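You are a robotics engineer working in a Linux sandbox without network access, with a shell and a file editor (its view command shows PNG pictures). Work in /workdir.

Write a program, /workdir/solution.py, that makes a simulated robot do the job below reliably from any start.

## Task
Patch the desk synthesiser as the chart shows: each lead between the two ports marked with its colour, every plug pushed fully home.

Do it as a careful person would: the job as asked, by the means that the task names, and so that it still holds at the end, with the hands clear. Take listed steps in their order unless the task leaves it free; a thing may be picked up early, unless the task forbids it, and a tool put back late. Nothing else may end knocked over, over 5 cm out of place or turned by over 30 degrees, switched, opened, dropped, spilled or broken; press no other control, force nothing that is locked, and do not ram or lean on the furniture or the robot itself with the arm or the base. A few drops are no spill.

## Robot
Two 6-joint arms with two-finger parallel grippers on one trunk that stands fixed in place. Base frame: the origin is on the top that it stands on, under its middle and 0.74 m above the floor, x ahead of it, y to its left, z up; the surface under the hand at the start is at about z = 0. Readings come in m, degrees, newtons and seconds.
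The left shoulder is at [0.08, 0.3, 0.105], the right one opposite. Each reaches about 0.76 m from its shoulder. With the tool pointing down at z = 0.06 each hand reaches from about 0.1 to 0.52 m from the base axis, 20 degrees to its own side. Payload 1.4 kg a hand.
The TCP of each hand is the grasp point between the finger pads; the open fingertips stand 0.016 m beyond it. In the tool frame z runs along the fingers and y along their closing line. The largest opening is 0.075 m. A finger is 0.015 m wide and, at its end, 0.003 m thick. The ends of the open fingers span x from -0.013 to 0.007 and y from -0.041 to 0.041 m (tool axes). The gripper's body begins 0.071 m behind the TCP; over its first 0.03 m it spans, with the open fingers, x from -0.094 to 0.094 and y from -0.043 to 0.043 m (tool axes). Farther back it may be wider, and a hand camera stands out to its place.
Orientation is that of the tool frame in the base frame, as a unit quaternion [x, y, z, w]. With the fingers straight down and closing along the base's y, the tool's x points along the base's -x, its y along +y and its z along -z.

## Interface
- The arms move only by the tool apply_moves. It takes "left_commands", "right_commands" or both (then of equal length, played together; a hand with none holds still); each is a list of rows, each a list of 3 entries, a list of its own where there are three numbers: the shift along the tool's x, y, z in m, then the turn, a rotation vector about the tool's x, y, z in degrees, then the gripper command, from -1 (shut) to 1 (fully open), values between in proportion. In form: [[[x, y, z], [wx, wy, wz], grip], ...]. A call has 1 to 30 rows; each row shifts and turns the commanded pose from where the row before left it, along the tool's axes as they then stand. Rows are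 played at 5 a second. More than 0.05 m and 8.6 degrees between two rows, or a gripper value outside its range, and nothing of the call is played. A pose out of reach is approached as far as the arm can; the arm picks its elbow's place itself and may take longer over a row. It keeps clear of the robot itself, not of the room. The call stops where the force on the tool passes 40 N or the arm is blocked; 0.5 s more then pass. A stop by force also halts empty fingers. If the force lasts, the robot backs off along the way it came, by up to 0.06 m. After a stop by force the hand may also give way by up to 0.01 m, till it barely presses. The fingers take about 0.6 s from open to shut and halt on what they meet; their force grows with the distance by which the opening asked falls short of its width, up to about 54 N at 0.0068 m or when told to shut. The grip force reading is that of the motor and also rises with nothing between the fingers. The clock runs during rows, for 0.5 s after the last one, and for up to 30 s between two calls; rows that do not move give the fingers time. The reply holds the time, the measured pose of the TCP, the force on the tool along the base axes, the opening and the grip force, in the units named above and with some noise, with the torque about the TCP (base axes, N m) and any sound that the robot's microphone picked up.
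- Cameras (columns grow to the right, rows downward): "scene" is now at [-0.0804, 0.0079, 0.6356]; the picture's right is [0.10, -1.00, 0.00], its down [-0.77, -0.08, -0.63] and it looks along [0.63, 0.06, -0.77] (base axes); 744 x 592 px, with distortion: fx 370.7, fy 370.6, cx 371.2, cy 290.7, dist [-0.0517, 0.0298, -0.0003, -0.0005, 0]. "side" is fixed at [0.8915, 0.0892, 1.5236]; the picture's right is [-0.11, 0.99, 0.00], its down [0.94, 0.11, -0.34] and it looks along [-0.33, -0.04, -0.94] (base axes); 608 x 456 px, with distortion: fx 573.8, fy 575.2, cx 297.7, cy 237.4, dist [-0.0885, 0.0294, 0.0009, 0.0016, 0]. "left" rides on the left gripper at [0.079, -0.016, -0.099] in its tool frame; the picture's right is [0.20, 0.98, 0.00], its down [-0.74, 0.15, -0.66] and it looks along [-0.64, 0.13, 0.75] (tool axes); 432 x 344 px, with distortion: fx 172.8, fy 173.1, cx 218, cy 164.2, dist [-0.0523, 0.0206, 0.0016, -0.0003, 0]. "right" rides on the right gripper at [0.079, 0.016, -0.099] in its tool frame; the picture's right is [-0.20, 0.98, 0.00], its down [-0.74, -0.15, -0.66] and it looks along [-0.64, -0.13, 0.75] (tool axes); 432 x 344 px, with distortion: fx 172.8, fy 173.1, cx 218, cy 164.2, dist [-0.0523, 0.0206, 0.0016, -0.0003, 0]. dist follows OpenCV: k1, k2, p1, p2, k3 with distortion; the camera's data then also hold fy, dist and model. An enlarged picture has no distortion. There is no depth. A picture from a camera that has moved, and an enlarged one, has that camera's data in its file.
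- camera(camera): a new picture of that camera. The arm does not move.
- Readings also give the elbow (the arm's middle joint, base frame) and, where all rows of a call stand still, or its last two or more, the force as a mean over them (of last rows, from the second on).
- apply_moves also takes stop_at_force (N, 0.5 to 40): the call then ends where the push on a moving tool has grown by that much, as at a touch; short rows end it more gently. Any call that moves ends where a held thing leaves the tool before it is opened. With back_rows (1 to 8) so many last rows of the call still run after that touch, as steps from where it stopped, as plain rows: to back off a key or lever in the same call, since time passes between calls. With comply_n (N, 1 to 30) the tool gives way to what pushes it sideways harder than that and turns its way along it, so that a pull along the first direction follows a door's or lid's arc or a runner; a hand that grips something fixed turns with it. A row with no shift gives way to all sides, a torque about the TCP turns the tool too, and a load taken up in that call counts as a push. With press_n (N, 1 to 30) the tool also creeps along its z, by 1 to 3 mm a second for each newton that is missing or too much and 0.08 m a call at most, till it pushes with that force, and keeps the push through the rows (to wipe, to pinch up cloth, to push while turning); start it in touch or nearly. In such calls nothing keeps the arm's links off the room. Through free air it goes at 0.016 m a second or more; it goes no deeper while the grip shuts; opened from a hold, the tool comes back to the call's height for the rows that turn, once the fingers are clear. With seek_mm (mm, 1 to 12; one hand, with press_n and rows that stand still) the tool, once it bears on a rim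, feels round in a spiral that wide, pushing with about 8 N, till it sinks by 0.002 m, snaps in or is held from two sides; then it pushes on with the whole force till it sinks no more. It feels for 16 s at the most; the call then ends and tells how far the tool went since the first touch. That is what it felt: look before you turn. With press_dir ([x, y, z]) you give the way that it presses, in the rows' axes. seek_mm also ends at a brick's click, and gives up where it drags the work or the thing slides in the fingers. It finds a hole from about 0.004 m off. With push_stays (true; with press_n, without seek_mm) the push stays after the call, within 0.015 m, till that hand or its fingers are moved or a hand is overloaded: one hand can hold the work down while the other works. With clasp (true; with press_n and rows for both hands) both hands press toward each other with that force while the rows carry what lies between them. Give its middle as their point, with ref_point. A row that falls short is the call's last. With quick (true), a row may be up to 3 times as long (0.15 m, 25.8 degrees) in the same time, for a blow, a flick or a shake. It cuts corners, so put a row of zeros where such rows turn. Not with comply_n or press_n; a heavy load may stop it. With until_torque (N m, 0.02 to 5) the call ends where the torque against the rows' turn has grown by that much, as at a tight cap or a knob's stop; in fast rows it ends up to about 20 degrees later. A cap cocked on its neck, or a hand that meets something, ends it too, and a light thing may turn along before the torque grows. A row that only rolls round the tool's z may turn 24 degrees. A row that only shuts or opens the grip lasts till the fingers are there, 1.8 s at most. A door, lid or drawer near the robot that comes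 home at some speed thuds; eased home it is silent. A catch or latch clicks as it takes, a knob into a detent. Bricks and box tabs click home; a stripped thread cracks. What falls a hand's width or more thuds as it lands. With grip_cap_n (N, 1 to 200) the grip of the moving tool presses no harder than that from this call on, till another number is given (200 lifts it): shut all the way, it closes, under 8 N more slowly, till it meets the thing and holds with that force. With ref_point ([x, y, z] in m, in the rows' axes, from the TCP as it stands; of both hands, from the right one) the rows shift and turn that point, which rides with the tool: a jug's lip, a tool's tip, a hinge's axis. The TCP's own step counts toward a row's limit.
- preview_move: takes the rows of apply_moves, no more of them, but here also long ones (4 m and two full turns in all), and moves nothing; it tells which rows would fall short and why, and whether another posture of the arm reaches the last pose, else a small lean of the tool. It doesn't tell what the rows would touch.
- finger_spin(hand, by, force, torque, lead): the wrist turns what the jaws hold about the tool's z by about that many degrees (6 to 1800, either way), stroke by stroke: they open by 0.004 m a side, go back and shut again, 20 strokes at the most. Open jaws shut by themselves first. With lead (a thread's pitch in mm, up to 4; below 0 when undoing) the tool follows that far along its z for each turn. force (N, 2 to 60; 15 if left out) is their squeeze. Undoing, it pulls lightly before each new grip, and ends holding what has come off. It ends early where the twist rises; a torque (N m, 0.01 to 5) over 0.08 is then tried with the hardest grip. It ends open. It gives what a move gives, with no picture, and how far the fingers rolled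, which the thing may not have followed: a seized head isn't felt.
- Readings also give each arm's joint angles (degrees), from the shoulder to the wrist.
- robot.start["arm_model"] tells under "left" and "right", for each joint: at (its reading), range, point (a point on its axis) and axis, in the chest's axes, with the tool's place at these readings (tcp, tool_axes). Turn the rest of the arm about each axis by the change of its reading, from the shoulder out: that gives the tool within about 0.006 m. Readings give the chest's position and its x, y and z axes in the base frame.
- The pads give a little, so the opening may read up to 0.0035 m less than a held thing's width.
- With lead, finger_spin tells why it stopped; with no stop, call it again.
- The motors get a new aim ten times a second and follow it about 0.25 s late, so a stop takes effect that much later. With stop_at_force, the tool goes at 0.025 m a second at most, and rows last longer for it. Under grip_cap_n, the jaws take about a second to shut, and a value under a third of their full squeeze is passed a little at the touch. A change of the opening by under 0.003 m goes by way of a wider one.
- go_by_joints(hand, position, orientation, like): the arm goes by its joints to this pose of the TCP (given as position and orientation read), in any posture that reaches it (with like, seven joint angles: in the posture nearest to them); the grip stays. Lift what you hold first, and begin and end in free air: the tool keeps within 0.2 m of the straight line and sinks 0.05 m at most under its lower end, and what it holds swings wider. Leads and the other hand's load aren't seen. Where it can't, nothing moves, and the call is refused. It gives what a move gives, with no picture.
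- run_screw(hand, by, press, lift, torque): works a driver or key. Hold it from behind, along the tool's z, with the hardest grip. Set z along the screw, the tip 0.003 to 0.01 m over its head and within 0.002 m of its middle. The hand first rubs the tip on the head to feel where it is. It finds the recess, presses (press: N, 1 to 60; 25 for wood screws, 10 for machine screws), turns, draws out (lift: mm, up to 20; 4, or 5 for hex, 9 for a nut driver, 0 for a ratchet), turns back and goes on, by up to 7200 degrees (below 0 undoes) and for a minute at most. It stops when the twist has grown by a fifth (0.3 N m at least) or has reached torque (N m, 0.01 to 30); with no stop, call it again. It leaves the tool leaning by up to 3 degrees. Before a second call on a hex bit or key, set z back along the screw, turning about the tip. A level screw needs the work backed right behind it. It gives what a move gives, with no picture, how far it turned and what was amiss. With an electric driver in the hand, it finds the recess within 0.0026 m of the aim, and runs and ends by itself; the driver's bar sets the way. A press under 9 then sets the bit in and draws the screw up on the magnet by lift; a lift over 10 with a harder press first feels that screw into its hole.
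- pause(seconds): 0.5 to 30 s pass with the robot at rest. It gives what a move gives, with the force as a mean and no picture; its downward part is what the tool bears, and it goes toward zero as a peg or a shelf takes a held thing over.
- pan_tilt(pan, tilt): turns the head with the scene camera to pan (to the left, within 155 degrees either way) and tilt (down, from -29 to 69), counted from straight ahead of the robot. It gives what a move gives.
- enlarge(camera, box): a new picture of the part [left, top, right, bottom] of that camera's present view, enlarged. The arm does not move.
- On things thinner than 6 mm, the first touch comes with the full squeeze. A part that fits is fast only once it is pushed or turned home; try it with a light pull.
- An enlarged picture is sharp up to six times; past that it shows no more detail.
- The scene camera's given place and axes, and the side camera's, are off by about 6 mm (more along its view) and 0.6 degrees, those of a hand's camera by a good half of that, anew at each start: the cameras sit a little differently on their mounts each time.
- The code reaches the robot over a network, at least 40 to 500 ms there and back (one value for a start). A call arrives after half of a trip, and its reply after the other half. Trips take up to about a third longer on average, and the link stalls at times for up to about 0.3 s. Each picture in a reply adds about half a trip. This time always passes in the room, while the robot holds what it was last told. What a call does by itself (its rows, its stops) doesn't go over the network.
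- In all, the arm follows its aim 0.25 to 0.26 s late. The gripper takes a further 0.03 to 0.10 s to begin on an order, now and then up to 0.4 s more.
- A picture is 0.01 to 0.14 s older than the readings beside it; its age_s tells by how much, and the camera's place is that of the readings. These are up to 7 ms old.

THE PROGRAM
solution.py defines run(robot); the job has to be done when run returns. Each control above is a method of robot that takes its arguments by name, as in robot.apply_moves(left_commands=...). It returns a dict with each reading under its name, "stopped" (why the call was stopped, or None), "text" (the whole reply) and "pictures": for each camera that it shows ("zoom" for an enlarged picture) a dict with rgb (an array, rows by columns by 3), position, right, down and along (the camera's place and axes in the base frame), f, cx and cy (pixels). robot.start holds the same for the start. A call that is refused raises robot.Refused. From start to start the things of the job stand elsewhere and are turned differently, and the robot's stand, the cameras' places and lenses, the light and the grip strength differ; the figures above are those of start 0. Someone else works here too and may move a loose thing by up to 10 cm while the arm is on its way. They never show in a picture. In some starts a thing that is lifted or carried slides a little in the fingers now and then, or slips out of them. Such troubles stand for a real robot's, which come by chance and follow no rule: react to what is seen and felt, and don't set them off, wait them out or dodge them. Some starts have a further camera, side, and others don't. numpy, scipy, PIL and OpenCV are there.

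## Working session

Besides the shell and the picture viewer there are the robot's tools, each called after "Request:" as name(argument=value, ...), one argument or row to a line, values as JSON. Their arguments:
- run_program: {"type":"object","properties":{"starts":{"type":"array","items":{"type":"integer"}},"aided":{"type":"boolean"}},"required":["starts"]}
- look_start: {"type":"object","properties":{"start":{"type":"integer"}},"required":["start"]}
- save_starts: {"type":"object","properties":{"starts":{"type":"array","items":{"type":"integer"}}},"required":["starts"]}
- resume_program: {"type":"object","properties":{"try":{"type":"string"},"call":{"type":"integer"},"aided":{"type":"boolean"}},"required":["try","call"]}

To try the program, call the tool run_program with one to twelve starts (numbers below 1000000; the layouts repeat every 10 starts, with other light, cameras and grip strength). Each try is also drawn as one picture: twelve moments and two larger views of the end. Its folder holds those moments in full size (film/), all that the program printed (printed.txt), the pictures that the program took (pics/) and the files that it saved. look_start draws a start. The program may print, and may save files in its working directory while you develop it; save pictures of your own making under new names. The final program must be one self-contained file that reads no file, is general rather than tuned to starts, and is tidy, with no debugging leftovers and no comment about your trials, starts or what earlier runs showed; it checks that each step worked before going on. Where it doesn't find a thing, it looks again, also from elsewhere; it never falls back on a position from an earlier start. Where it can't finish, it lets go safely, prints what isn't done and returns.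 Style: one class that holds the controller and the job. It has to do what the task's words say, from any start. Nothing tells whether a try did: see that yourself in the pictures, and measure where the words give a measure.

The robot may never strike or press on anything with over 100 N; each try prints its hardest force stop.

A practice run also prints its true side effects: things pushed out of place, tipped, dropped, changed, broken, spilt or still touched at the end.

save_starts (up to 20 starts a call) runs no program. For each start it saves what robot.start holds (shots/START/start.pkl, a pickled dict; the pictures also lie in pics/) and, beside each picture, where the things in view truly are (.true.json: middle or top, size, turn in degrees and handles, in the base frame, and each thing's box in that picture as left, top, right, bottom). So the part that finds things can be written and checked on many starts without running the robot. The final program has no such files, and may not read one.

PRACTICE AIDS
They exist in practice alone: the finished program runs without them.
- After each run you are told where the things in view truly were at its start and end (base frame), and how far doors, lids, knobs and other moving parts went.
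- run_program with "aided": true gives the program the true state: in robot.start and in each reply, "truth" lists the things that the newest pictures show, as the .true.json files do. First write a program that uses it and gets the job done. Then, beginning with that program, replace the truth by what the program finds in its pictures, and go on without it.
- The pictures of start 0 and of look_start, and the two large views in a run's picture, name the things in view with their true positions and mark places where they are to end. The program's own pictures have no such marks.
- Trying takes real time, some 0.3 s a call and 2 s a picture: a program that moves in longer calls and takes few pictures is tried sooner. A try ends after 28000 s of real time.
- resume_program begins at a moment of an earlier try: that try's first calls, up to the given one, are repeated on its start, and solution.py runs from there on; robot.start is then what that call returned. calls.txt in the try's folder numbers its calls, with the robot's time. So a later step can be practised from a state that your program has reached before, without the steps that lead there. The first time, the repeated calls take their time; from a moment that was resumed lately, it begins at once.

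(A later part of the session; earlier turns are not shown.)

```bash
cd /workdir && cat src/d_plugs.py
```

```text
    # Seeing plugs

    @staticmethod
    def colour_map(rgb, colour, leeway=1):
        """How much each pixel looks like the lead's colour, from 0 to 1."""
        hue, saturation, value = cv2.split(cv2.cvtColor(rgb, cv2.COLOR_RGB2HSV))
        if COLOURS[colour] is None:
            return ramp(saturation, 0.36, 0.2) * ramp(value, 0.15, 0.7)
        middle, spread, least = COLOURS[colour]
        off = abs((hue - middle + 180) % 360 - 180) / spread
        return ramp(off, 1.3 * leeway, 0.7 / leeway) * ramp(saturation, least - 0.08, least + 0.1) * ramp(value, 0.05, 0.14)

    def layers(self, view, colour, blur):
        """The view's colours and its likeness to the lead, blurred by so many pixels."""
        key = colour, max(round(2 * np.log2(blur)), -1)
        if key not in view.layers:
            layers = np.dstack([np.sqrt(view.rgb), self.colour_map(view.rgb, colour)]).astype(np.float32)
            view.layers[key] = cv2.GaussianBlur(layers, (0, 0), 2 ** (key[1] / 2))
        return view.layers[key]

    @staticmethod
    def outline(points, axes, eye):
        """Samples of plugs' outlines as seen from the eye: place, outward direction, station."""
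        sides = ([(t, BODY_RADIUS) for t in np.linspace(-0.002, 0.002 - BODY, 8)]
                 + [(t, SHAFT_RADIUS) for t in np.linspace(0.006, SHAFT - 0.003, 7)]
                 + [(-0.033, 0.00375), (-0.036, 0.0033)])
        rims = ([(-0.0001, 0.0068, a, 1) for a in (35, 50, 130, 145)]
                + [(0.0001 - BODY, 0.0068, a, -1) for a in (30, 40, 140, 150)]
                + [(SHAFT - 0.0029, SHAFT_RADIUS, a, 1) for a in range(45, 136, 15)])
        station, radius, angle, end = np.array([(*side, a, 0) for side in sides for a in (0, 180)] + rims).T
        axes = axes[..., None, :]
        middles = points[..., None, :] + station[:, None] * axes
        ray = unit(eye - middles)
        across = unit(np.cross(axes, ray))
        depth = np.cross(across, axes) * -np.sign(dot(ray, axes) * end)[..., None]
        cos, sin = np.cos(angle * DEG)[:, None], np.sin(angle * DEG)[:, None]
        lengthwise = np.cross(ray, across) * end[:, None]
        rounded = station[:, None] > 0
        outward = unit(across * cos * np.where(rounded, 1, abs(dot(ray, axes))[..., None] + 1e-6) + lengthwise * sin)
        return middles + radius[:, None] * np.where(rounded, outward, across * cos + depth * sin), outward, station

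    def hidden(self, view, points):
        """Which points a hand, an arm, the synthesiser or the picture's edge hides."""
        eye = view.frame[:3, 3]
        steps = np.cumsum(np.linspace(0.001, 0.008, 20) if view.camera in HANDS else np.linspace(0.001, 0.028, 32))
        sight = points[..., None, :] + unit(eye - points)[..., None, :] * steps[:, None]
        blocked = box_distance(into(self.synth, sight), [-0.128, -0.16, -0.05], [0.08, 0.16, 0]) < 0
        for arm, tool, opening in view.hands:
            x, y, z = np.moveaxis(into(tool, sight), -1, 0)
            back, out = 0.018 - z, abs(y) - opening / 2
            within = (back > 0) & (back < 0.18) & (x < 0.008) & (x > np.maximum(-0.009 - 1.2 * back, -0.096))
            blocked |= within & np.where(back < 0.075, (out > -0.0008) & (out < 0.005 + 0.35 * back), abs(y) < 0.045)
            if view.camera != arm.hand:
                links = self.chain(arm, self.solve(arm, tool))[1][1:5]
                for start, end in zip(links, links[1:]):
                    blocked |= line_distance(sight, start, end) < 0.035
        return blocked.any(-1) | ~in_picture(view, points)

    def edge_strength(self, colour, inner, outer, station):
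        """How much pairs of samples just inside and outside an outline speak for it."""
        contrast = norm(inner[..., :3] - outer[..., :3])
        likeness = inner[..., 3] * (1 - (0.8 if COLOURS[colour] else 0.2) * outer[..., 3])
        metal = 1 - inner[..., 3] * (0.8 if COLOURS[colour] else 0)
        return contrast / (contrast + 0.06) * np.where(station > 0, metal, likeness)

    def plug_scores(self, view, colour, points, axes, gap):
        """The edge strength along the outlines of supposed plugs, with gap as the tolerance."""
        places, outward, station = self.outline(points, axes, view.frame[:3, 3])
        depth = max(np.mean(into(view.frame, points)[..., 2]), 0.05)
        layers = self.layers(view, colour, 0.5 * gap * view.f / depth)
        inner, outer = (sample(view, layers, places + side * gap * outward) for side in (-1, 1))
        return self.edge_strength(colour, inner, outer, station) * in_picture(view, places + 2 * gap * outward)

    def held_scores(self, view, colour, points, axes, gap=0.0011):
        """How well supposed plugs show by what stands out of the fingers: an even shaft, its tip and its shoulder."""
        places, outward, _ = self.outline(points, axes, view.frame[:3, 3])
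        layers = self.layers(view, colour, 0.4 * gap * view.f / norm(points[0] - view.frame[:3, 3]))
        inner, outer = (sample(view, layers, places + side * gap * outward) for side in (-1, 1))
        edges = 1 - 1 / (1 + (norm((inner - outer)[..., :3]) / 0.06) ** 2)
        coloured = edges * (inner[..., 3] if COLOURS[colour] else 0.5 + 0.5 * inner[..., 3])
        metal = edges - 0.8 * coloured if COLOURS[colour] else edges
        shaft = inner[:, SHAFT_SIDES, :3].reshape(len(points), -1, 2, 3)
        sides = metal[:, SHAFT_SIDES].reshape(shaft.shape[:3]) / (1 + (norm(shaft - np.median(shaft, 1)[:, None]) / 0.1) ** 2)
        tip = edges[:, TIP] / (1 + (norm(inner[:, TIP, :3] - shaft[:, -1:].mean(2)) / 0.15) ** 2)
        return sides.prod(2).mean(1) * (1 + tip.mean(1) + coloured[:, SHOULDER].mean(1)) / 2 + 0.3 * coloured[:, BODY_SIDES].mean(1)

    def scatter_fit(self, views, colour, place, spread):
        """The plug pose that fits best among those that place makes of parameters round zero."""
        tries = self.random.normal(size=(700, len(spread))) * spread
        for gap, width in ((0.0022, 0.35), (0.0016, 0.18), (0.001, 0.08), (0.0007, 0)):
            points, axes = place(tries)
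            scores = sum(self.plug_scores(view, colour, points, axes, gap).mean(-1) for view in views)
            best = tries[np.argsort(-scores)[:12]]
            tries = np.r_[best, np.repeat(best, 25, 0) + self.random.normal(size=(300, len(spread))) * spread * width]
        return points[scores.argmax()], axes[scores.argmax()]

    def edge_fit(self, views, colour, point, axis, ties=(), drift=np.zeros(3), slack=0.0005, reach=0.0012):
        """Fits a plug to the edges near its outline; returns point, axis, drift and scores.

        A tie (station, normal, offset, tolerance) keeps a point of the axis near a plane.
        The drift, about as large as slack, is how far off a hand's camera sees the plug.
        """
        def seen_at(view):
            return point + drift * (view.camera in HANDS)

        offsets = np.arange(-34, 35) * 0.0001
        shown = [~self.hidden(view, self.outline(seen_at(view), axis, view.frame[:3, 3])[0]) for view in views]
        for width in np.r_[np.geomspace(reach, 0.00025, 9), 0.00025]:
            rows = [np.eye(9)[6:] / slack, np.eye(9)[:6] / np.repeat([0.003, 0.1, 1], 3), [np.r_[0 * X, axis, 0 * X] * 1e4]]
            sides = [-drift / slack, np.zeros(7)]
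            for station, normal, offset, tolerance in ties:
                rows.append([np.r_[normal, station * normal, 0 * X] / tolerance])
                sides.append([(offset - (point + station * axis) @ normal) / tolerance])
            for view, seen in zip(views, shown):
                places, outward, station = self.outline(seen_at(view), axis, view.frame[:3, 3])
                pixel = norm(point - view.frame[:3, 3]) / view.f
                lag = 2 * int(np.clip(round(1.2 * pixel / 0.0001), 3, 10))
                profile = sample(view, self.layers(view, colour, 0.7),
                                 places[:, None] + outward[:, None] * offsets[:, None])
                middles = offsets[lag // 2:-lag // 2]
                contrast = norm(profile[:, :-lag, :3] - profile[:, lag:, :3])
                weight = self.edge_strength(colour, profile[:, :-lag], profile[:, lag:], station[:, None]) ** 2
                weight *= np.exp(-0.5 * (middles / max(width, pixel)) ** 2)
                shift = (weight * contrast) @ middles / ((weight * contrast).sum(1) + 1e-9)
                trust = np.sqrt(weight.max(1)) * seen / (0.0002 + 0.5 * pixel)
                rows.append(np.c_[outward, station[:, None] * outward, outward * (view.camera in HANDS)] * trust[:, None])
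                sides.append(1.3 * shift * trust)
            change = np.linalg.lstsq(np.concatenate(rows), np.concatenate(sides), rcond=None)[0]
            point, axis, drift = point + change[:3], unit(axis + change[3:6]), drift + change[6:]
        scores = np.array([self.plug_scores(view, colour, seen_at(view), axis, 0.0007) for view in views]) * shown
        body, shaft = (scores[:, part].sum() / max(np.array(shown)[:, part].sum(), 8)
                       for part in (station < 0, station > 0))
        return SimpleNamespace(point=point, axis=axis, drift=drift, body=body, shaft=shaft, score=body ** 0.6 * shaft ** 0.4)

    def ground(self, points):
        """The height of the desk, the mat or the panel under the points."""
        on_mat = box_distance(into(self.mat, points)[..., :2], [-0.18, -0.405], [0.163, 0.405]) < 0
        on_panel = box_distance(into(self.synth, points)[..., :2], [-0.128, -0.16], [0.08, 0.16]) < 0
        return np.where(on_panel, PANEL_Z, MAT_Z * on_mat)

    def blobs(self, view, colour, middle, reach):
        """Where things of the colour and as thick as a plug's body would rest on the desk."""
        offsets = np.arange(-reach, reach, 0.001)
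        points = grid(offsets, offsets, [0])[:, :, 0] + middle
        layers = sample(view, self.layers(view, colour, 0.7), points)
        likeness = layers[..., 3] * (1 if COLOURS[colour] else 2 * layers[..., :3].min(-1) ** 2)
        thick, wide = (cv2.morphologyEx(likeness, cv2.MORPH_OPEN, cv2.getStructuringElement(cv2.MORPH_ELLIPSE, (k, k)))
                       for k in (9, 29))
        strength = cv2.GaussianBlur(thick - wide, (0, 0), 6)
        peaks = (strength == cv2.dilate(strength, np.ones((15, 15)))) & (strength > 0.08)
        eye = view.frame[:3, 3]
        rays = (points[peaks] - eye)[:, None]
        sight = eye + rays * (np.arange(0.07, 0.0065, -0.001)[:, None] - eye[2]) / rays[..., 2:]
        resting = sight[np.arange(len(rays)), np.argmax(sight[..., 2] < self.ground(sight) + BODY_RADIUS + 0.0005, 1)]
        able = (into(self.mat, resting)[:, 0] < 0.17) & (self.chart_distance(resting) > 0.02)
        if not COLOURS[colour]:
            able &= resting[:, 2] < 0.03
        return resting[able & ~self.hidden(view, resting)]

    def likely_plugs(self, view, colour, middle, reach):
        """For each blob, the plug lying or leaning there whose outline shows best."""
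        tries = grid([-0.005, 0, 0.005], [-0.002, 0.002], [0], HEADINGS[::2], [0, 0.6]).reshape(-1, 5)
        guesses = []
        for resting in self.blobs(view, colour, middle, reach):
            scores = self.plug_scores(view, colour, *self.leaning(view, resting, tries), 0.0025).mean(-1)
            guesses.append(SimpleNamespace(camera=view.camera, resting=resting, score=scores.max()))
        return guesses

    @staticmethod
    def leaning(view, resting, tries):
        """Plugs seen at a resting place, from shifts along, across and up, heading and dip."""
        along, across, up, heading, dip = tries.T
        level, ray = turn(Z, heading), view.frame[:3, 3] - resting
        axes = (level @ turn(Y, dip))[..., 0]
        rise = np.maximum(0.044 * abs(np.sin(dip)) - 0.005, 0) + np.maximum(up, 0)
        return (resting + (along + BODY / 2)[:, None] * axes + across[:, None] * level[..., 1]
                + rise[:, None] * ray / ray[2]), axes

    def spot_plugs(self, colour, guesses, found):
        """Takes a close look at the best guesses and adds the loose plugs that show, up to two."""
        for guess in sorted(guesses, key=lambda guess: -guess.score)[:5]:
            eye = self.camera_frame(guess.camera)[:3, 3]
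            if len(found) == 2 or guess.score < 0.25:
                break
            if any(line_distance(self.middle(each), eye, guess.resting) < 0.014 for each in found):
                continue
            fit = self.fit_on_ray(self.look(guess.camera, guess.resting, 0.065), colour, guess.resting)
            if (fit.score > 0.42 and fit.body > (0.4 if COLOURS[colour] else 0.5)
                    and all(norm(self.middle(fit) - self.middle(each)) > 0.012 for each in found)):
                found.append(fit)

    def fit_on_ray(self, view, colour, resting):
        """Fits a plug whose body shows in the view as if it rested at this place."""
        tries = grid(np.linspace(-0.009, 0.009, 5), [-0.003, 0, 0.003], [0], HEADINGS[::2], [0, 0.5, 1]).reshape(-1, 5)
        scores = self.plug_scores(view, colour, *self.leaning(view, resting, tries), 0.002).mean(-1)
        fits = []
        for _ in range(2):
            best = tries[scores.argmax()]
            scores[np.cos(tries[:, 3] - best[3]) > 0] = 0
            start = self.scatter_fit([view], colour, lambda change: self.leaning(view, resting, best + change),
                                     np.array([0.003, 0.002, 0.012, 0.15, 0.3]))
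            fits.append(self.rested([view], colour, self.edge_fit([view], colour, *start)))
        return max(fits, key=lambda fit: fit.score)

    def rested(self, views, colour, fit, slack=0.0005):
        """Refits a loose plug as resting on what is under it: flat, unless a tilt fits clearly better."""
        stations = np.array([SHAFT - 0.001, 0, -BODY])
        points = fit.point + stations[:, None] * fit.axis
        rest = self.ground(points) + norm(fit.axis[:2]) * np.array([SHAFT_RADIUS, BODY_RADIUS, BODY_RADIUS])
        lowest = np.argmin(points[:, 2] - rest)
        if abs(points[lowest, 2] - rest[lowest]) > 0.015:
            return fit
        tilted = self.edge_fit(views, colour, fit.point, fit.axis, [(stations[lowest], Z, rest[lowest], 0.001)], fit.drift, slack)
        rays, height = points - views[0].frame[:3, 3], self.ground(self.middle(fit)) + BODY_RADIUS
        points = points + rays * (height - points[:, 2:]) / rays[:, 2:]
        flat = self.edge_fit(views, colour, points[1], unit(points[0] - points[2]),
                             [(station, Z, height, 0.00005) for station in (0, -BODY)], fit.drift, slack)
        return flat if flat.score > 0.93 * tilted.score else tilted

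    @staticmethod
    def middle(plug):
        return plug.point - plug.axis * BODY / 2
```

```bash
cd /workdir && cat src/e_plan.py src/f_steps.py
```

```text
    # Choosing postures

    @staticmethod
    def grasp_pose(point, axis, slant, approach):
        """The tool pose that holds a plug from the approach direction, its axis slant off the fingers."""
        sin, cos = np.sin(slant)[..., None], np.cos(slant)[..., None]
        x, z = sin * axis - cos * np.sign(sin) * approach, cos * axis + abs(sin) * approach
        axes = np.stack([x, np.cross(z, x), z], -1)
        return pose(point - axis * BODY / 2 - axes @ PINCH, axes)

    @staticmethod
    def approaches(axis, angles):
        """Directions square to a plug: round a standing one, or to either side of straight down."""
        first = X if axis[2] < -0.9 else -Z
        return turn(-axis, angles) @ unit(first - (first @ axis) * axis)

    @staticmethod
    def slant(arm):
        return np.arctan2(arm.grasp.axis[0], arm.grasp.axis[2])

    def upright(self, arm, tip, heading):
        """The tool pose that stands the held plug upright with its tip at a place."""
        grasp = arm.grasp
        axes = aimed(heading, self.slant(arm)) @ turn(unit(np.cross(grasp.axis, Y)), -grasp.axis[1])
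        return pose(tip - axes @ (grasp.point + SHAFT * grasp.axis), axes)

    def awkwardness(self, arm, tools, skip):
        """A cost of tool poses for nearness to joint limits and to things; infinite if impossible."""
        joints = self.joints_for(arm, tools)
        raised = self.joints_for(arm, shifted(tools, 0.045 * Z))
        margin = np.minimum(np.minimum(joints, raised) - JOINT_LOW, JOINT_HIGH - np.maximum(joints, raised))
        margin = (margin * [1, 1, 0.4, 1, 1, 1]).min(-1)
        cost = np.full(margin.shape, np.inf)
        able = margin > 3 * DEG
        gap = self.clearance(arm, joints[able], 0.026, skip, working=True)
        brush = np.maximum(self.brush(arm, joints[able]), self.brush(arm, raised[able]))
        cost[able] = (2 * ramp(margin[able], 14 * DEG, 3 * DEG) ** 2 + 3 * ramp(gap, 0.014, 0.003) ** 2 + 1000 * brush
                      + 20 * self.tangle(tools[able], skip) + np.where((gap < 0.003) | (brush > 0.002), np.inf, 0))
        return cost

    def pick_options(self, arm, plug):
        """For each slant, the cost and the approach angle of the best way to take the plug."""
        standing = plug.axis[2] < -0.9
        reach = 180 if standing else 20 + 100 * plug.axis[2] ** 2
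        angles = np.linspace(-reach, reach, 73 if standing else 11) * DEG
        tools = self.grasp_pose(plug.point, plug.axis, SLANTS[:, None], self.approaches(plug.axis, angles))
        cost = self.awkwardness(arm, tools, plug) + 20 * tools[..., 2, 1] ** 2
        return cost.min(1), angles[cost.argmin(1)]

    def entry_cost(self, arm, tools, plug, port):
        """The cost of tool poses with the plug steady in a port, where the head camera has to see past the hand."""
        sight = unit((self.hole(port) - self.camera_frame("scene")[:3, 3])[:2])
        facing = unit(tools[..., :2, 2])
        cost = (self.awkwardness(arm, tools, plug) + 2 * (facing @ sight) ** 2
                + np.where((facing[..., 1] * arm.side > 0) | (abs(facing @ sight) > 0.6), np.inf, 0))
        if port == plug.goal:
            cost += np.minimum(self.awkwardness(arm, shifted(tools, (STEADY - SHAFT) * Z), plug) / 2, 2.5)
        return cost

    def entry_options(self, arm, plug, port):
        """For each slant, the cost of the best way to start the plug into the port."""
        approaches = self.approaches(-Z, -arm.side * HEADINGS[HEADINGS > 0])
        tools = self.grasp_pose(self.hole(port) + (SHAFT - STEADY) * Z, -Z, SLANTS[STANDS, None], approaches)
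        cost = np.full(len(SLANTS), np.inf)
        cost[STANDS] = self.entry_cost(arm, tools, plug, port).min(1) + 1.5 * abs(SLANTS[STANDS] - 40 * DEG)
        return cost

    def next_ports(self, plug):
        """The plug's own port, and the free ones where it may wait for another hand, with the cost from there on."""
        taken = {each.port for each in self.plugs} | {plug.mate.goal}
        anchors = PORTS[list({plug.mate.goal, plug.mate.port} - {None})]
        last = [self.entry_options(arm, plug, plug.goal) for arm in self.arms.values()]
        onward = {port: 3 + 3 * norm(PORTS[port] - PORTS[plug.goal])
                  + min((self.entry_options(arm, plug, port) + cost).min() for arm, cost in zip(self.arms.values(), last))
                  for port in range(len(PORTS)) if port not in taken and norm(PORTS[port] - anchors).max() < SPAN}
        return {**onward, plug.goal: 0}

    def plan(self, plug):
        """The arm, slant and approach that are best for taking the plug and for what comes next."""
        plans = []
        for arm in self.arms.values():
            cost, angles = self.pick_options(arm, plug)
            if plug.mate.port is None:
                cost += np.where(STANDS, 10 * abs(SLANTS - 48 * DEG), 8)
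            else:
                cost += self.entry_options(arm, plug, plug.goal)
            plans.append(SimpleNamespace(arm=arm, cost=cost.min(), slant=SLANTS[cost.argmin()], angle=angles[cost.argmin()]))
        return min(plans, key=lambda plan: plan.cost)

    def lead_order(self):
        """The leads in the order in which the hands reach least over finished ones."""
        def covered(early, late):
            loop = np.linspace(*PORTS[self.wanted[early]], 9)
            return sum(ramp(line_distance(loop, port, port + 0.16 * side * Y), 0.07, 0.02).sum()
                       for port, side in zip(PORTS[sorted(self.wanted[late])], (-1, 1)))

        cover = {pair: covered(*pair) for pair in itertools.permutations(self.wanted, 2)}
        return min(itertools.permutations(self.wanted), key=lambda order: sum(map(cover.get, itertools.combinations(order, 2))))

    # Getting ready

    def viewpoints(self, arm, targets):
        """Safe postures that show the hand's camera most of the targets past the shut fingers.

        Returns their joints, the camera's place from the targets' middle, and the share that shows.
        """
        joints = self.random.uniform([-75, -16, 22, -60, -82, -112], [75, 60, 120, 82, 82, 112], (60000, 6)) * DEG
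        tools = self.chain(arm, joints + arm.errors[:6])[0]
        cameras = tools @ arm.mount
        local = (targets - cameras[:, None, :3, 3]) @ cameras[:, :3, :3]
        across, down = np.moveaxis(local[..., :2] / np.maximum(local[..., 2:], 1e-3), -1, 0)
        fingers = (down > -0.33) & (abs(across) < 0.3 + 0.55 * down + 0.3 * (down > 0.3))
        share = ((abs(across) < 1.2) & (abs(down) < 0.93) & ~fingers).mean(1)
        able = share > 0.5
        if not self.wanted:
            able &= -arm.side * joints[:, 0] < 20 * DEG
        able[able] = (self.clearance(arm, joints[able], 0.01) > 0.045) & (self.brush(arm, joints[able]) == 0)
        if not able.any():
            raise Setback(f"the {arm.hand} hand finds no place to look from")
        return joints[able], cameras[able, :3, 3] - targets.mean(0), share[able]

    def calibrate(self, arm):
        """Looks at the panel from unlike postures to learn where the hand truly is."""
        options, eyes, share = self.viewpoints(arm, out_of(self.synth, PORTS))
        options = options[(share > 0.85) & (norm(eyes) < 0.33) & (unit(eyes)[:, 2] > 0.45)]
        visited = [self.joints(arm)]
        while len(arm.sightings) < 7:
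            if len(visited) > 14 or not len(options):
                raise Setback(f"the {arm.hand} hand's camera does not make out the panel")
            visited.append(options[np.argmax(norm((options[:, None] - visited) * [2, 2, 1, 1, 1, 1]).min(1))])
            self.travel(arm, visited[-1])
            view = self.look(arm.hand, out_of(self.synth, PORTS), 0.03)
            if len(arm.sightings) < 4:
                seen = self.search_panel(view, self.synth, 0.05, np.arange(-8, 9, 2) * DEG)
                view.frame = self.synth @ np.linalg.inv(seen) @ view.frame
            if self.register(view, 0.01) >= 4 and self.register(view) >= 10:
                self.learn_errors(arm, view)

    def study_chart(self):
        """Reads the chart, which stands between the arms and faces away from the head."""
        targets = out_of(self.chart, grid([-0.22, -0.155, -0.09], np.linspace(-0.23, 0.11, 7), [0]).reshape(-1, 3))
        for attempt in range(8):
            arm = self.arms["right" if attempt % 2 else "left"]
            with contextlib.suppress(Setback):
                options, eyes, share = self.viewpoints(arm, targets)
                self.travel(arm, options[np.argmax(3 * share + unit(eyes) @ SHEET_AXES[:, 2])])
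                self.read_chart(self.look(arm.hand, targets))
            self.rest(arm)
            if self.wanted:
                return
        raise Setback("the chart could not be read")

    def prepare(self):
        self.find_panel()
        for arm in self.arms.values():
            arm.grip = -0.9
            self.rest(arm)
        for arm in self.arms.values():
            self.calibrate(arm)
            self.rest(arm)
        self.study_chart()
        for colour in self.wanted:
            ends = [SimpleNamespace(colour=colour, point=None, axis=None, port=None, goal=None, home=False) for _ in range(2)]
            ends[0].mate, ends[1].mate = ends[::-1]
            self.plugs += ends

    # Finding the leads

    def survey(self, loose):
        """Looks for the plugs of a loose lead till one is found that a hand can take."""
        found = []
        for guesses in self.search_rounds(loose[0].colour):
            self.spot_plugs(loose[0].colour, guesses, found)
            for plug, fit in itertools.zip_longest(loose, found):
                plug.point, plug.axis = (fit.point, fit.axis) if fit else (None, None)
            if any(np.isfinite(self.plan(plug).cost) for plug in loose[:len(found)]):
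                break

    def search_rounds(self, colour):
        """Guesses at loose plugs: in the head camera's view, then in the hands' views."""
        middles = [np.array([0.4, y, MAT_Z + BODY_RADIUS]) for y in (-0.44, 0, 0.44)]
        self.overview = self.overview or [self.look("scene", middle, 0.24) for middle in middles]
        yield [guess for view, middle in zip(self.overview, middles) for guess in self.likely_plugs(view, colour, middle, 0.3)]
        patches = [out_of(self.synth, np.array(place)) for place in
                   ([0.11, -0.09, -0.04], [0.11, 0.09, -0.04], [-0.02, 0, 0], [-0.02, -0.28, -0.04], [-0.02, 0.28, -0.04])]
        patches = [np.array([x, y, 0.01]) for x in (0.2, 0.42, 0.02) for y in (0.53, -0.53)] + patches
        known = [plug.point for plug in self.plugs if plug.colour == colour and plug.point is not None]
        if known:
            patches = [patch for patch in sorted(patches, key=lambda patch: norm(patch - known[0])) if norm(patch - known[0]) < 0.5]
        for patch in patches:
            arm = self.arms["left" if patch[1] > self.synth[1, 3] - 0.01 else "right"]
            with contextlib.suppress(Setback):
                options, eyes, share = self.viewpoints(arm, patch + grid([-0.1, 0, 0.1], [-0.1, 0, 0.1], [0]).reshape(-1, 3))
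                cost = 10 * norm(eyes - [0.02, 0, 0.25]) - 5 * share + 0.3 * norm(options - self.joints(arm))
                self.reach(arm, options[cost.argmin()], 0.004)
                yield self.likely_plugs(self.look(arm.hand, patch, 0.2), colour, patch, 0.2)

    def close_views(self, arm, target, radius=0.05):
        return [self.look(camera, target, radius) for camera in (arm.hand, "scene")]

    def refit(self, views, plug):
        """Fits a loose plug anew in close views, near where it was thought to be."""
        def place(tries):
            axes = unit(axis + tries[:, 3:])
            return middle + tries[:, :3] + axes * BODY / 2, axes

        middle, axis, middles = self.middle(plug), plug.axis, []
        for view, spread in zip(views, ((0.005, 0.15), (0.003, 0.04))):
            point, axis = self.scatter_fit([view], plug.colour, place, np.repeat(spread, 3))
            middle = point - axis * BODY / 2
            middles.append(middle)
        fit = self.edge_fit(views, plug.colour, point, axis, (), middles[0] - middle, 0.002)
        return self.rested(views, plug.colour, fit, 0.002)

    def spot_hanging(self, views, colour, point, steps):
        """Fits an upright plug near the point, which is first sought on ever finer grids."""
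        for step in steps:
            points = point + step * grid(np.arange(-12, 13), np.arange(-12, 13), np.arange(-9, 10))
            near, far = (self.plug_scores(view, colour, points, -Z, 0.75 * step).mean(-1) for view in views)
            index = np.unravel_index(np.argmax(near * (0.2 + maximum_filter(far, 4))), near.shape)
            point = points[index]
        other = points.reshape(-1, 3)[np.argmax(far * np.exp(-(norm(points - point) / 0.012) ** 2))]
        ties = [(station, Y, other[1], 0.0007) for station in (SHAFT, -BODY)]
        return self.edge_fit(views, colour, other, -Z, ties, point - other, 0.002)

    def gauge(self, plug):
        """How far the plug's shoulder stands above its port, and how well it shows there: 0 if the port is empty."""
        view = self.look("scene", self.hole(plug.port) + 0.02 * Z, 0.08)
        self.register(view)
        heights = np.arange(-0.002, SHAFT - 0.005, 0.00025)
        scores = self.plug_scores(view, plug.colour, self.hole(plug.port) + heights[:, None] * Z, -Z, 0.0007)
        scores = np.delete(scores, np.r_[SHAFT_SIDES, TIP], 1).mean(1)
        empty = (norm(self.match_marks(view, self.synth, 0.002, 0.8)[0] - PORTS[plug.port]) < 0.001).any()
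        return heights[scores.argmax()], 0 if empty else scores.max()

    def inspect(self, plug):
        """Checks by sight that a plug stands in its port, and how deep; a poor view does not gainsay its snap."""
        height, score = self.gauge(plug)
        if score < (0.01 if plug.home else 0.12):
            plug.point, plug.port, plug.home = None, None, False
        elif not plug.home or score > 0.33 and height > 0.003:
            plug.point = self.hole(plug.port) + height * Z
            plug.home = plug.port == plug.goal and score > 0.33 and height < 0.001
```

```bash
cd /workdir && cat src/g_hand.py src/h_job.py
```

```text
    # Handling a plug

    def clench(self, arm, plug, point):
        """Shuts the fingers on the plug, whose point the arm reckons to be at this place."""
        tool = self.tool(arm)
        self.set_fingers(arm, 0)
        if not 0.0105 < self.opening(arm) < 0.015:
            raise Setback(f"the {plug.colour} plug is not between the fingers")
        axis = unit(plug.axis @ tool[:3, :3] * [1, 0, 1])
        arm.held = plug
        arm.grasp = SimpleNamespace(point=into(tool, point) * [1, 0, 1], axis=axis, first_axis=axis, evidence={}, tries=0)

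    def take(self, plug):
        """Looks at a lying or standing plug from close by and grips it; returns the plan for it."""
        drift, arm = 0, None
        for _ in range(4):
            plan = self.plan(plug)
            if np.isinf(plan.cost):
                raise Setback(f"a {plug.colour} plug lies where no hand can take it")
            grasp = self.grasp_pose(plug.point + drift, plug.axis, plan.slant, self.approaches(plug.axis, plan.angle))
            back = Z if plug.port is None else -grasp[:3, 2]
            ready = self.joints_for(plan.arm, shifted(grasp, 0.04 * back))
            if arm is plan.arm and abs(ready - self.joints(arm)).max() < 12 * DEG:
                break
            arm = plan.arm
            if plug.point[2] < PANEL_Z - 0.005:
                self.reach(arm, ready, 0.027)
            else:
                self.reach(arm, self.joints_near(arm, shifted(grasp, 0.04 * back + 0.11 * Z)), 0.027)
                self.glide(arm, shifted(grasp, 0.04 * back), 0.02)
            views = self.close_views(arm, plug.point)
            if plug.port is None:
                fit = self.refit(views, plug)
                if fit.score < 0.35:
                    raise Setback(f"a {plug.colour} plug is no longer where it was")
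                plug.point, plug.axis, drift = fit.point, fit.axis, fit.drift
            else:
                self.register(views[0])
                drift = out_of(self.camera_frame(arm.hand), into(views[0].frame, plug.point)) - plug.point
        else:
            raise Setback(f"a {plug.colour} plug does not show clearly")
        self.glide(arm, shifted(grasp, 0.014 * back))
        self.steer(arm, self.tool(arm), shifted(grasp, 0.007 * back))
        self.settle(arm, grasp, 0.0015, 3)
        self.clench(arm, plug, plug.point + drift)
        plan.drift = drift
        return plan

    def lift(self, arm):
        """Lifts the held plug off the ground, or draws it out of its port."""
        plug, start = arm.held, self.tool(arm)
        if plug.port is not None:
            depth = PANEL_Z + SHAFT - plug.point[2]
            for force in np.arange(3, 24, 2):
                risen = self.tool(arm)[2, 3] - start[2, 3]
                if risen > depth - 0.002:
                    break
                self.bear(arm, shifted(start, (risen + 0.003) * Z), -force)
            else:
                raise Setback(f"the {plug.colour} plug does not come out of its port")
        plug.port, plug.home = None, False
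        self.glide(arm, self.raised(arm, start, 0.05, ALOFT if plug.point[2] > PANEL_Z else 0.05))

    def raised(self, arm, tool, least, most):
        """The tool pose moved up by as much, between least and most, as the held lead allows."""
        tools = shifted(tool, np.linspace(most, least, 12)[:, None] * Z)
        return tools[np.argmax(np.r_[self.span(arm, tools[:-1]) < SPAN, True])]

    def levelled(self, arm, spot, pitch=82 * DEG, droop=10 * DEG):
        """Joint angles that hold the plug about level, its tail turned inward and its cable over a spot."""
        heading = np.arctan2(*(spot - arm.base)[1::-1]) + arm.side * 5 * DEG
        axes = turn(Z, heading) @ turn(Y, pitch) @ turn(Z, arm.side * (np.sign(self.slant(arm)) * 90 * DEG + droop))
        return self.joints_near(arm, pose(spot + TRAIL * (axes @ arm.grasp.axis) * [1, 1, 0] - axes @ arm.grasp.point, axes))

    def hang(self, arm, spot):
        """Holds the plug up so that its mate hangs at a spot above the panel.

        The hand rolls only while it points down, or the cable would wind round the fingers.
        """
        now, goal = self.joints(arm), self.levelled(arm, spot + DROP * Z)
        if self.tool(arm)[2, 3] < 0.35:
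            stoop = np.r_[now[0], np.array([2, 70, 80, 0]) * DEG]
            self.play(arm, [np.r_[stoop, now[5]], np.r_[stoop, goal[5]], np.r_[now[0], goal[1:]]], 0.025)
        if abs(goal - self.joints(arm)).max() > 4 * DEG:
            self.play(arm, [goal], eased=True)

    def hand_over(self, giver, taker, spot):
        """Of two hands that hold a lead, one lets go, so that its plug hangs from the other at the spot."""
        aside = spot + [-0.02, 0.09 * giver.side, 0.1]
        self.play(giver, [self.levelled(giver, aside, 100 * DEG, -20 * DEG)], 0.025)
        self.play(taker, [self.levelled(taker, spot + DROP * Z)], 0.025)
        self.play(giver, [self.levelled(giver, spot + 0.045 * Z, 108 * DEG, -20 * DEG)], 0.02)
        self.set_fingers(giver, 0.06)
        giver.held = None
        self.glide(giver, shifted(self.tool(giver), [-0.03, 0.08 * giver.side, -0.02]), 0.006)

    def catch(self, arm, plug, spot):
        """Grips the plug that hangs near the spot; the hand lies flatter if it pushes the cable away."""
        def grasp(back):
            return self.grasp_pose(plug.point + back * arm.side * Y, -Z, np.array(slant), -arm.side * Y)

        plug.point, plug.axis, slant = spot, -Z, 54 * DEG
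        self.reach(arm, self.joints_near(arm, grasp(0.06)), 0.045)
        self.reading = self.robot.pause(seconds=5)
        for step in range(9):
            views = self.close_views(arm, plug.point, 0.055 if step else 0.085)
            fit = self.spot_hanging(views, plug.colour, plug.point, (0.0015,) if step else (0.0045, 0.0015))
            if fit.score < 0.3:
                raise Setback(f"the hanging {plug.colour} plug does not show")
            plug.point = self.middle(fit) + fit.drift * [1, 0, 1] - BODY / 2 * Z
            across, ahead, up = (self.middle(plug) - out_of(self.tool(arm), PINCH)) * [1, -arm.side, 1]
            if abs(across) < 0.009 and -0.005 < ahead < 0.002 and abs(up) < 0.004:
                plug.axis = fit.axis
                return self.clench(arm, plug, plug.point)
            if step > 1 and ahead > 0.003:
                slant = min(slant + min(ahead / 0.13, 4 * DEG), 63 * DEG)
            goal = grasp(-0.002 if step else 0.025)
            if step < 2:
                self.glide(arm, goal, 0.007)
            self.settle(arm, goal, 0.001, min(step, 2))
            if step > 1:
                self.reading = self.robot.pause(seconds=2)
        raise Setback(f"the hanging {plug.colour} plug does not keep still")

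    def hover(self, arm, tip):
        """Holds the plug upright over a place, above the finished leads, from the hand's own side."""
        headings = -arm.side * np.arange(30, 121, 10) * DEG
        tools = self.upright(arm, np.append(tip[:2], PANEL_Z + ALOFT), headings)
        joints = np.array([self.joints_near(arm, tool) for tool in tools])
        cost = norm(np.swapaxes(self.true_pose(arm, joints) - tools, 1, 2)) @ [1, 1, 1, 50] + 2 * np.cos(headings) ** 2
        self.play(arm, [joints[cost.argmin()]], 0.025)

    def sight_held(self, arm, hole=None):
        """Measures how the plug sits in the fingers; returns where the arm would reckon a hole near it to be."""
        grasp, middle = arm.grasp, out_of(self.tool(arm), PINCH)
        views = self.close_views(arm, [middle, self.tip(arm) if hole is None else hole], 0.045)
        exact = hole is not None and self.register(views[0]) >= 4
        fix = views[0].frame @ np.linalg.inv(self.camera_frame(arm.hand))
        tool = fix @ self.tool(arm)
        point, axis = self.likeliest_hold(arm, tool, views, exact)
        across, depth = tool[:3, 1], np.cross(tool[:3, 1], axis)
        ties = ([(station, across, across @ tool[:3, 3], 0.001) for station in (0, -BODY)]
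                + [(station, depth, depth @ point, 0.0005) for station in (0, SHAFT)])
        fit = self.edge_fit(views[:1 + exact], arm.held.colour, point, axis, ties, reach=0.0008)
        grasp.point, grasp.axis = into(tool, fit.point + fit.drift), fit.axis @ tool[:3, :3]
        grasp.shown = self.held_scores(views[0], arm.held.colour, (fit.point + fit.drift)[None], fit.axis[None])[0] > 0.22
        return None if hole is None else into(fix, hole + fit.drift)

    def likeliest_hold(self, arm, tool, views, exact):
        """The pose of the held plug that these views and, less so, the earlier ones speak for most."""
        grasp = arm.grasp
        along, aside, lean = np.moveaxis(grid(np.arange(-10, 11) / 1000, np.arange(-18, 19) / 1000, np.arange(-21, 22, 3) * DEG), -1, 0)
        axes = unit(turn(Y, lean) @ grasp.first_axis + grasp.axis * Y)
        points = (PINCH + grasp.point * Y + (along[..., None] + (BODY + SHAFT) / 2) * grasp.first_axis
                  + aside[..., None] * np.cross(Y, grasp.first_axis) - SHAFT / 2 * axes)
        slid = norm(points - BODY / 2 * axes - PINCH)
        able = slid < 0.011
        doubt = 0.1 * (slid[able] / 0.008) ** 2 + 0.1 * (lean[able] / 0.2) ** 2
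        points, axes = out_of(tool, points[able]), axes[able] @ tool[:3, :3].T
        shaft = out_of(tool, grasp.point + np.linspace(0.003, 0.02, 5)[:, None] * grasp.axis)
        for view in views:
            scores = np.zeros(able.shape)
            scores[able] = self.held_scores(view, arm.held.colour, points, axes)
            if view.camera == "scene" and not exact:
                scores = maximum_filter(scores, (7, 7, 1))
            share = 1 - self.hidden(view, shaft).mean()
            grasp.evidence[view.camera] = grasp.evidence.get(view.camera, 0) * (1 - 0.55 * share) + share * scores
        best = np.argmax(sum(grasp.evidence.values())[able] - doubt)
        return points[best], axes[best]

    def tip(self, arm):
        return out_of(self.tool(arm), arm.grasp.point + SHAFT * arm.grasp.axis)

    def enter(self, arm, port):
        """Steers the held plug's tip into the port; returns the hole as the arm reckons it."""
        plug = arm.held
        cost = self.entry_cost(arm, self.upright(arm, self.hole(port) - STEADY * Z, HEADINGS), plug, port)
        if np.isinf(cost.min()):
            raise Setback(f"the {plug.colour} plug sits too askew in the fingers")
        heading = HEADINGS[cost.argmin()]
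        self.glide(arm, self.raised(arm, self.upright(arm, self.hole(port), heading), 0.045, ALOFT), 0.02)
        with contextlib.suppress(Setback):
            self.track_panel()
        hole = self.hole(port)
        self.glide(arm, self.upright(arm, hole + 0.019 * Z, heading))
        hole = self.sight_held(arm, self.hole(port))
        for _ in range(5):
            self.settle(arm, self.upright(arm, hole + 0.008 * Z, heading), 0.003, 3)
            hole = self.sight_held(arm, self.hole(port))
            if any(self.dip(arm, hole, heading) for _ in range(2)):
                hole = self.sight_held(arm, self.hole(port))
                miss = self.tip(arm) - hole
                if arm.grasp.shown and miss[2] < -0.003 and norm(miss[:2]) < 0.0035:
                    plug.port, plug.point, plug.axis = port, self.hole(port) + (SHAFT + miss[2]) * Z, -Z
                    return hole
                self.glide(arm, self.upright(arm, hole + 0.019 * Z, heading))
        raise Setback(f"the {plug.colour} plug does not go into its port")

    def dip(self, arm, hole, heading):
        """Brings the tip just over the hole and lowers it; lifts it again unless it sinks in."""
        for height in (0.005, 0.003, 0.002, 0.002, 0.002, 0.002, 0.002):
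            miss = self.tip(arm) - hole
            if norm(miss[:2]) < 0.001 and miss[2] < 0.0035:
                break
            self.steer(arm, self.tool(arm), self.upright(arm, hole + height * Z, heading))
        for depth in (0.001, 0.004, 0.008, 0.008):
            self.steer(arm, self.tool(arm), self.upright(arm, hole - depth * Z, heading))
            miss = self.tip(arm) - hole
            if miss[2] < -0.0055:
                return True
            if norm(miss[:2]) > 0.0022 and miss[2] > -0.002:
                break
        self.bear(arm, self.upright(arm, hole + 0.004 * Z, heading), -1.5)
        return False

    def bear(self, arm, goal, force):
        """Aims the soft joints so far past a pose that the plug presses down there with a force."""
        joints = self.joints_for(arm, goal)
        tool, points, axes = self.chain(arm, joints + arm.errors[:6])
        torques = dot(np.cross(out_of(tool, arm.grasp.point) - points, -force * Z), axes)
        self.play(arm, [np.clip(joints + torques / STIFFNESS, JOINT_LOW, JOINT_HIGH + 2 * DEG)], 0.005, 2 * DEG)

    def push(self, arm, hole):
        """Pushes the entered plug on: in its own port till it snaps home, if the hand has room, else till it is steady."""
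        plug = arm.held
        depths = np.linspace(STEADY, SHAFT if plug.port == plug.goal else 0.02, 8)
        heading = np.arctan2(-self.tool(arm)[0, 1], self.tool(arm)[1, 1])
        joints = self.joints_for(arm, self.upright(arm, hole - depths[:, None] * Z, heading))
        deepest = depths[np.argmax(np.r_[self.clearance(arm, joints, 0.014, plug, working=True)[1:] < 0.002, True])]
        for force in (1, 2, 3.5, 5, 7, 9, 11, 13, 15, 17, 19, 22):
            depth = hole[2] - self.tip(arm)[2]
            if plug.home or depth + 0.002 > deepest < SHAFT:
                break
            self.bear(arm, self.upright(arm, hole - min(depth + 0.002, deepest) * Z, heading), force)
            plug.home = plug.port == plug.goal and "snap" in self.reading["text"]
        plug.point = self.hole(plug.port) + (0 if plug.home else max(SHAFT - depth, 0)) * Z
        self.bear(arm, self.tool(arm), 0)

    def set_down(self, arm):
        """Lowers the held plug as far to the hand's own side as its lead allows, and lets it go."""
        spots = np.linspace(out_of(self.synth, 0.3 * arm.side * Y), self.tip(arm), 30)
        spots[:, 2] = self.ground(spots) + 0.06
        tools = pose(spots, aimed(-arm.side * 70 * DEG, 20 * DEG))
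        tool = tools[np.argmax(self.span(arm, tools) < SPAN)]
        self.travel(arm, self.joints_near(arm, self.raised(arm, tool, 0, 0.35)))
        self.glide(arm, tool, 0.02)
        arm.held.point = None
        self.let_go(arm)

    def let_go(self, arm):
        """Opens the fingers, draws them up and back, off the plug and its cable, and rests the arm."""
        arm.held = None
        self.set_fingers(arm, np.clip(self.opening(arm), 0.024, 0.07))
        tool = self.tool(arm)
        if tool[2, 3] < 0.19:
            self.glide(arm, shifted(tool, 0.03 * Z - 0.015 * tool[:3, 2]))
            self.glide(arm, shifted(tool, (0.22 - tool[2, 3]) * Z - 0.04 * tool[:3, 2]), 0.02)
        self.rest(arm)

    # The job

    def port_for(self, arm):
        """The port that this hand, as it holds its plug, does best to put it in."""
        def cost(port):
            return onward[port] + self.entry_cost(arm, self.upright(arm, self.hole(port) - STEADY * Z, HEADINGS), arm.held, port).min()

        onward = self.next_ports(arm.held)
        return min(onward, key=cost)

    def pick(self, ends):
        """Takes up the plug of a lead that is next in turn; a standing one is the easiest to take."""
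        self.track_panel()
        choices = [plug for plug in ends if plug.port is not None and (plug.mate.port is None or not plug.home)]
        if not choices:
            self.survey(ends)
            choices = [plug for plug in ends if plug.point is not None]
        if not choices:
            raise Setback(f"the {ends[0].colour} lead was not found")
        plug = min(choices, key=lambda plug: self.plan(plug).cost)
        plan = self.take(plug)
        if plug.mate.port is not None and plug.port == plug.goal:
            self.push(plan.arm, self.hole(plug.goal) + plan.drift)
            self.let_go(plan.arm)
            self.inspect(plug)
        else:
            self.lift(plan.arm)

    def meeting_spot(self):
        return np.array([0.4, np.clip(self.synth[1, 3] - 0.01, -0.03, 0.03), PANEL_Z + ALOFT + 0.045])

    def share(self, arm):
        """Lets the mate of the held plug hang, for the other hand to take it."""
        arm.grasp.tries += 1
        self.hang(arm, self.meeting_spot())
        self.catch(self.other(arm), arm.held.mate, self.meeting_spot())
        arm.grasp.tries = 0
        self.arms["right"].held.goal, self.arms["left"].held.goal = sorted(self.wanted[arm.held.colour])
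        self.sight_held(self.other(arm))

    def line_up(self):
        """Brings both held plugs upright side by side, one of them over its port; returns that one's arm."""
        lower, upper = sorted(self.arms.values(), key=lambda arm: self.tip(arm)[2])
        self.hover(upper, self.tip(lower) + 0.11 * upper.side * Y)
        shifts = {hand: self.hole(self.port_for(arm)) - self.tip(arm) for hand, arm in self.arms.items()}
        first = min(shifts, key=lambda hand: abs(shifts[hand][1]))
        for arm in sorted(self.arms.values(), key=lambda arm: -arm.side * shifts[first][1]):
            self.hover(arm, self.tip(arm) + shifts[first])
        return self.arms[first]

    def insert(self, arm):
        """Puts the held plug home in its port, or part of the way into that or another one to be taken anew."""
        plug = arm.held
        arm.grasp.tries += 1
        self.sight_held(arm)
        self.push(arm, self.enter(arm, self.port_for(arm)))
        self.let_go(arm)
        self.inspect(plug)

    def advance(self, ends):
        """Does the next step with a lead, whichever that is for what the hands hold."""
        holding = [arm for arm in self.arms.values() if arm.held]
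        awkward = [arm for arm in holding if arm.grasp.tries > 1 or not 0 < self.slant(arm) < 67 * DEG]
        if not holding:
            self.pick(ends)
        elif len(holding) == 2 and awkward:
            self.hand_over(awkward[0], self.other(awkward[0]), self.meeting_spot())
        elif len(holding) == 2:
            self.insert(self.line_up())
        elif holding[0].held.mate.port is None and holding[0].grasp.tries < 3:
            self.share(holding[0])
        elif awkward:
            self.set_down(holding[0])
        else:
            self.insert(holding[0])

    def recover(self, ends):
        """After a setback, notes which plugs are lost, raises those still held and draws the other hands back."""
        for arm in self.arms.values():
            if arm.held and self.opening(arm) < 0.009:
                arm.held.point = None if arm.held.port is None else arm.held.point
                arm.held = None
        for arm in self.arms.values():
            with contextlib.suppress(Setback):
                if not arm.held or arm.held.port is not None:
                    self.let_go(arm)
                elif self.tip(arm)[2] < ALOFT:
                    self.glide(arm, self.raised(arm, self.tool(arm), 0, PANEL_Z + ALOFT - self.tip(arm)[2]))
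        for plug in ends:
            if plug.port is not None:
                self.inspect(plug)

    def patch(self, colour):
        """Works at one lead till both its plugs are home, or else lays it down."""
        ends, setbacks = [plug for plug in self.plugs if plug.colour == colour], 0
        for _ in range(40):
            if setbacks > 7 or all(plug.home for plug in ends):
                break
            try:
                self.advance(ends)
            except Setback as setback:
                self.note(setback)
                setbacks += 1
                self.recover(ends)
        for arm in self.arms.values():
            if arm.held:
                with contextlib.suppress(Setback):
                    self.set_down(arm)
                with contextlib.suppress(Setback):
                    self.let_go(arm)

    def note(self, setback):
        print(f"Setback: {setback}.")

    def work(self):
        """Patches all leads, looks them over and mends what is amiss; says what remains undone."""
        try:
            self.prepare()
            for _ in range(3):
                for colour in self.lead_order():
                    self.patch(colour)
                self.track_panel()
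                for plug in self.plugs:
                    if plug.port is not None:
                        self.inspect(plug)
                if all(plug.home for plug in self.plugs):
                    break
        except Setback as setback:
            self.note(setback)
        undone = sorted({plug.colour for plug in self.plugs if not plug.home}) if self.plugs else list(COLOURS)
        print(f"Not patched: {', '.join(undone)}." if undone else "All leads are patched.")


def run(robot):
    Patcher(robot).work()
```

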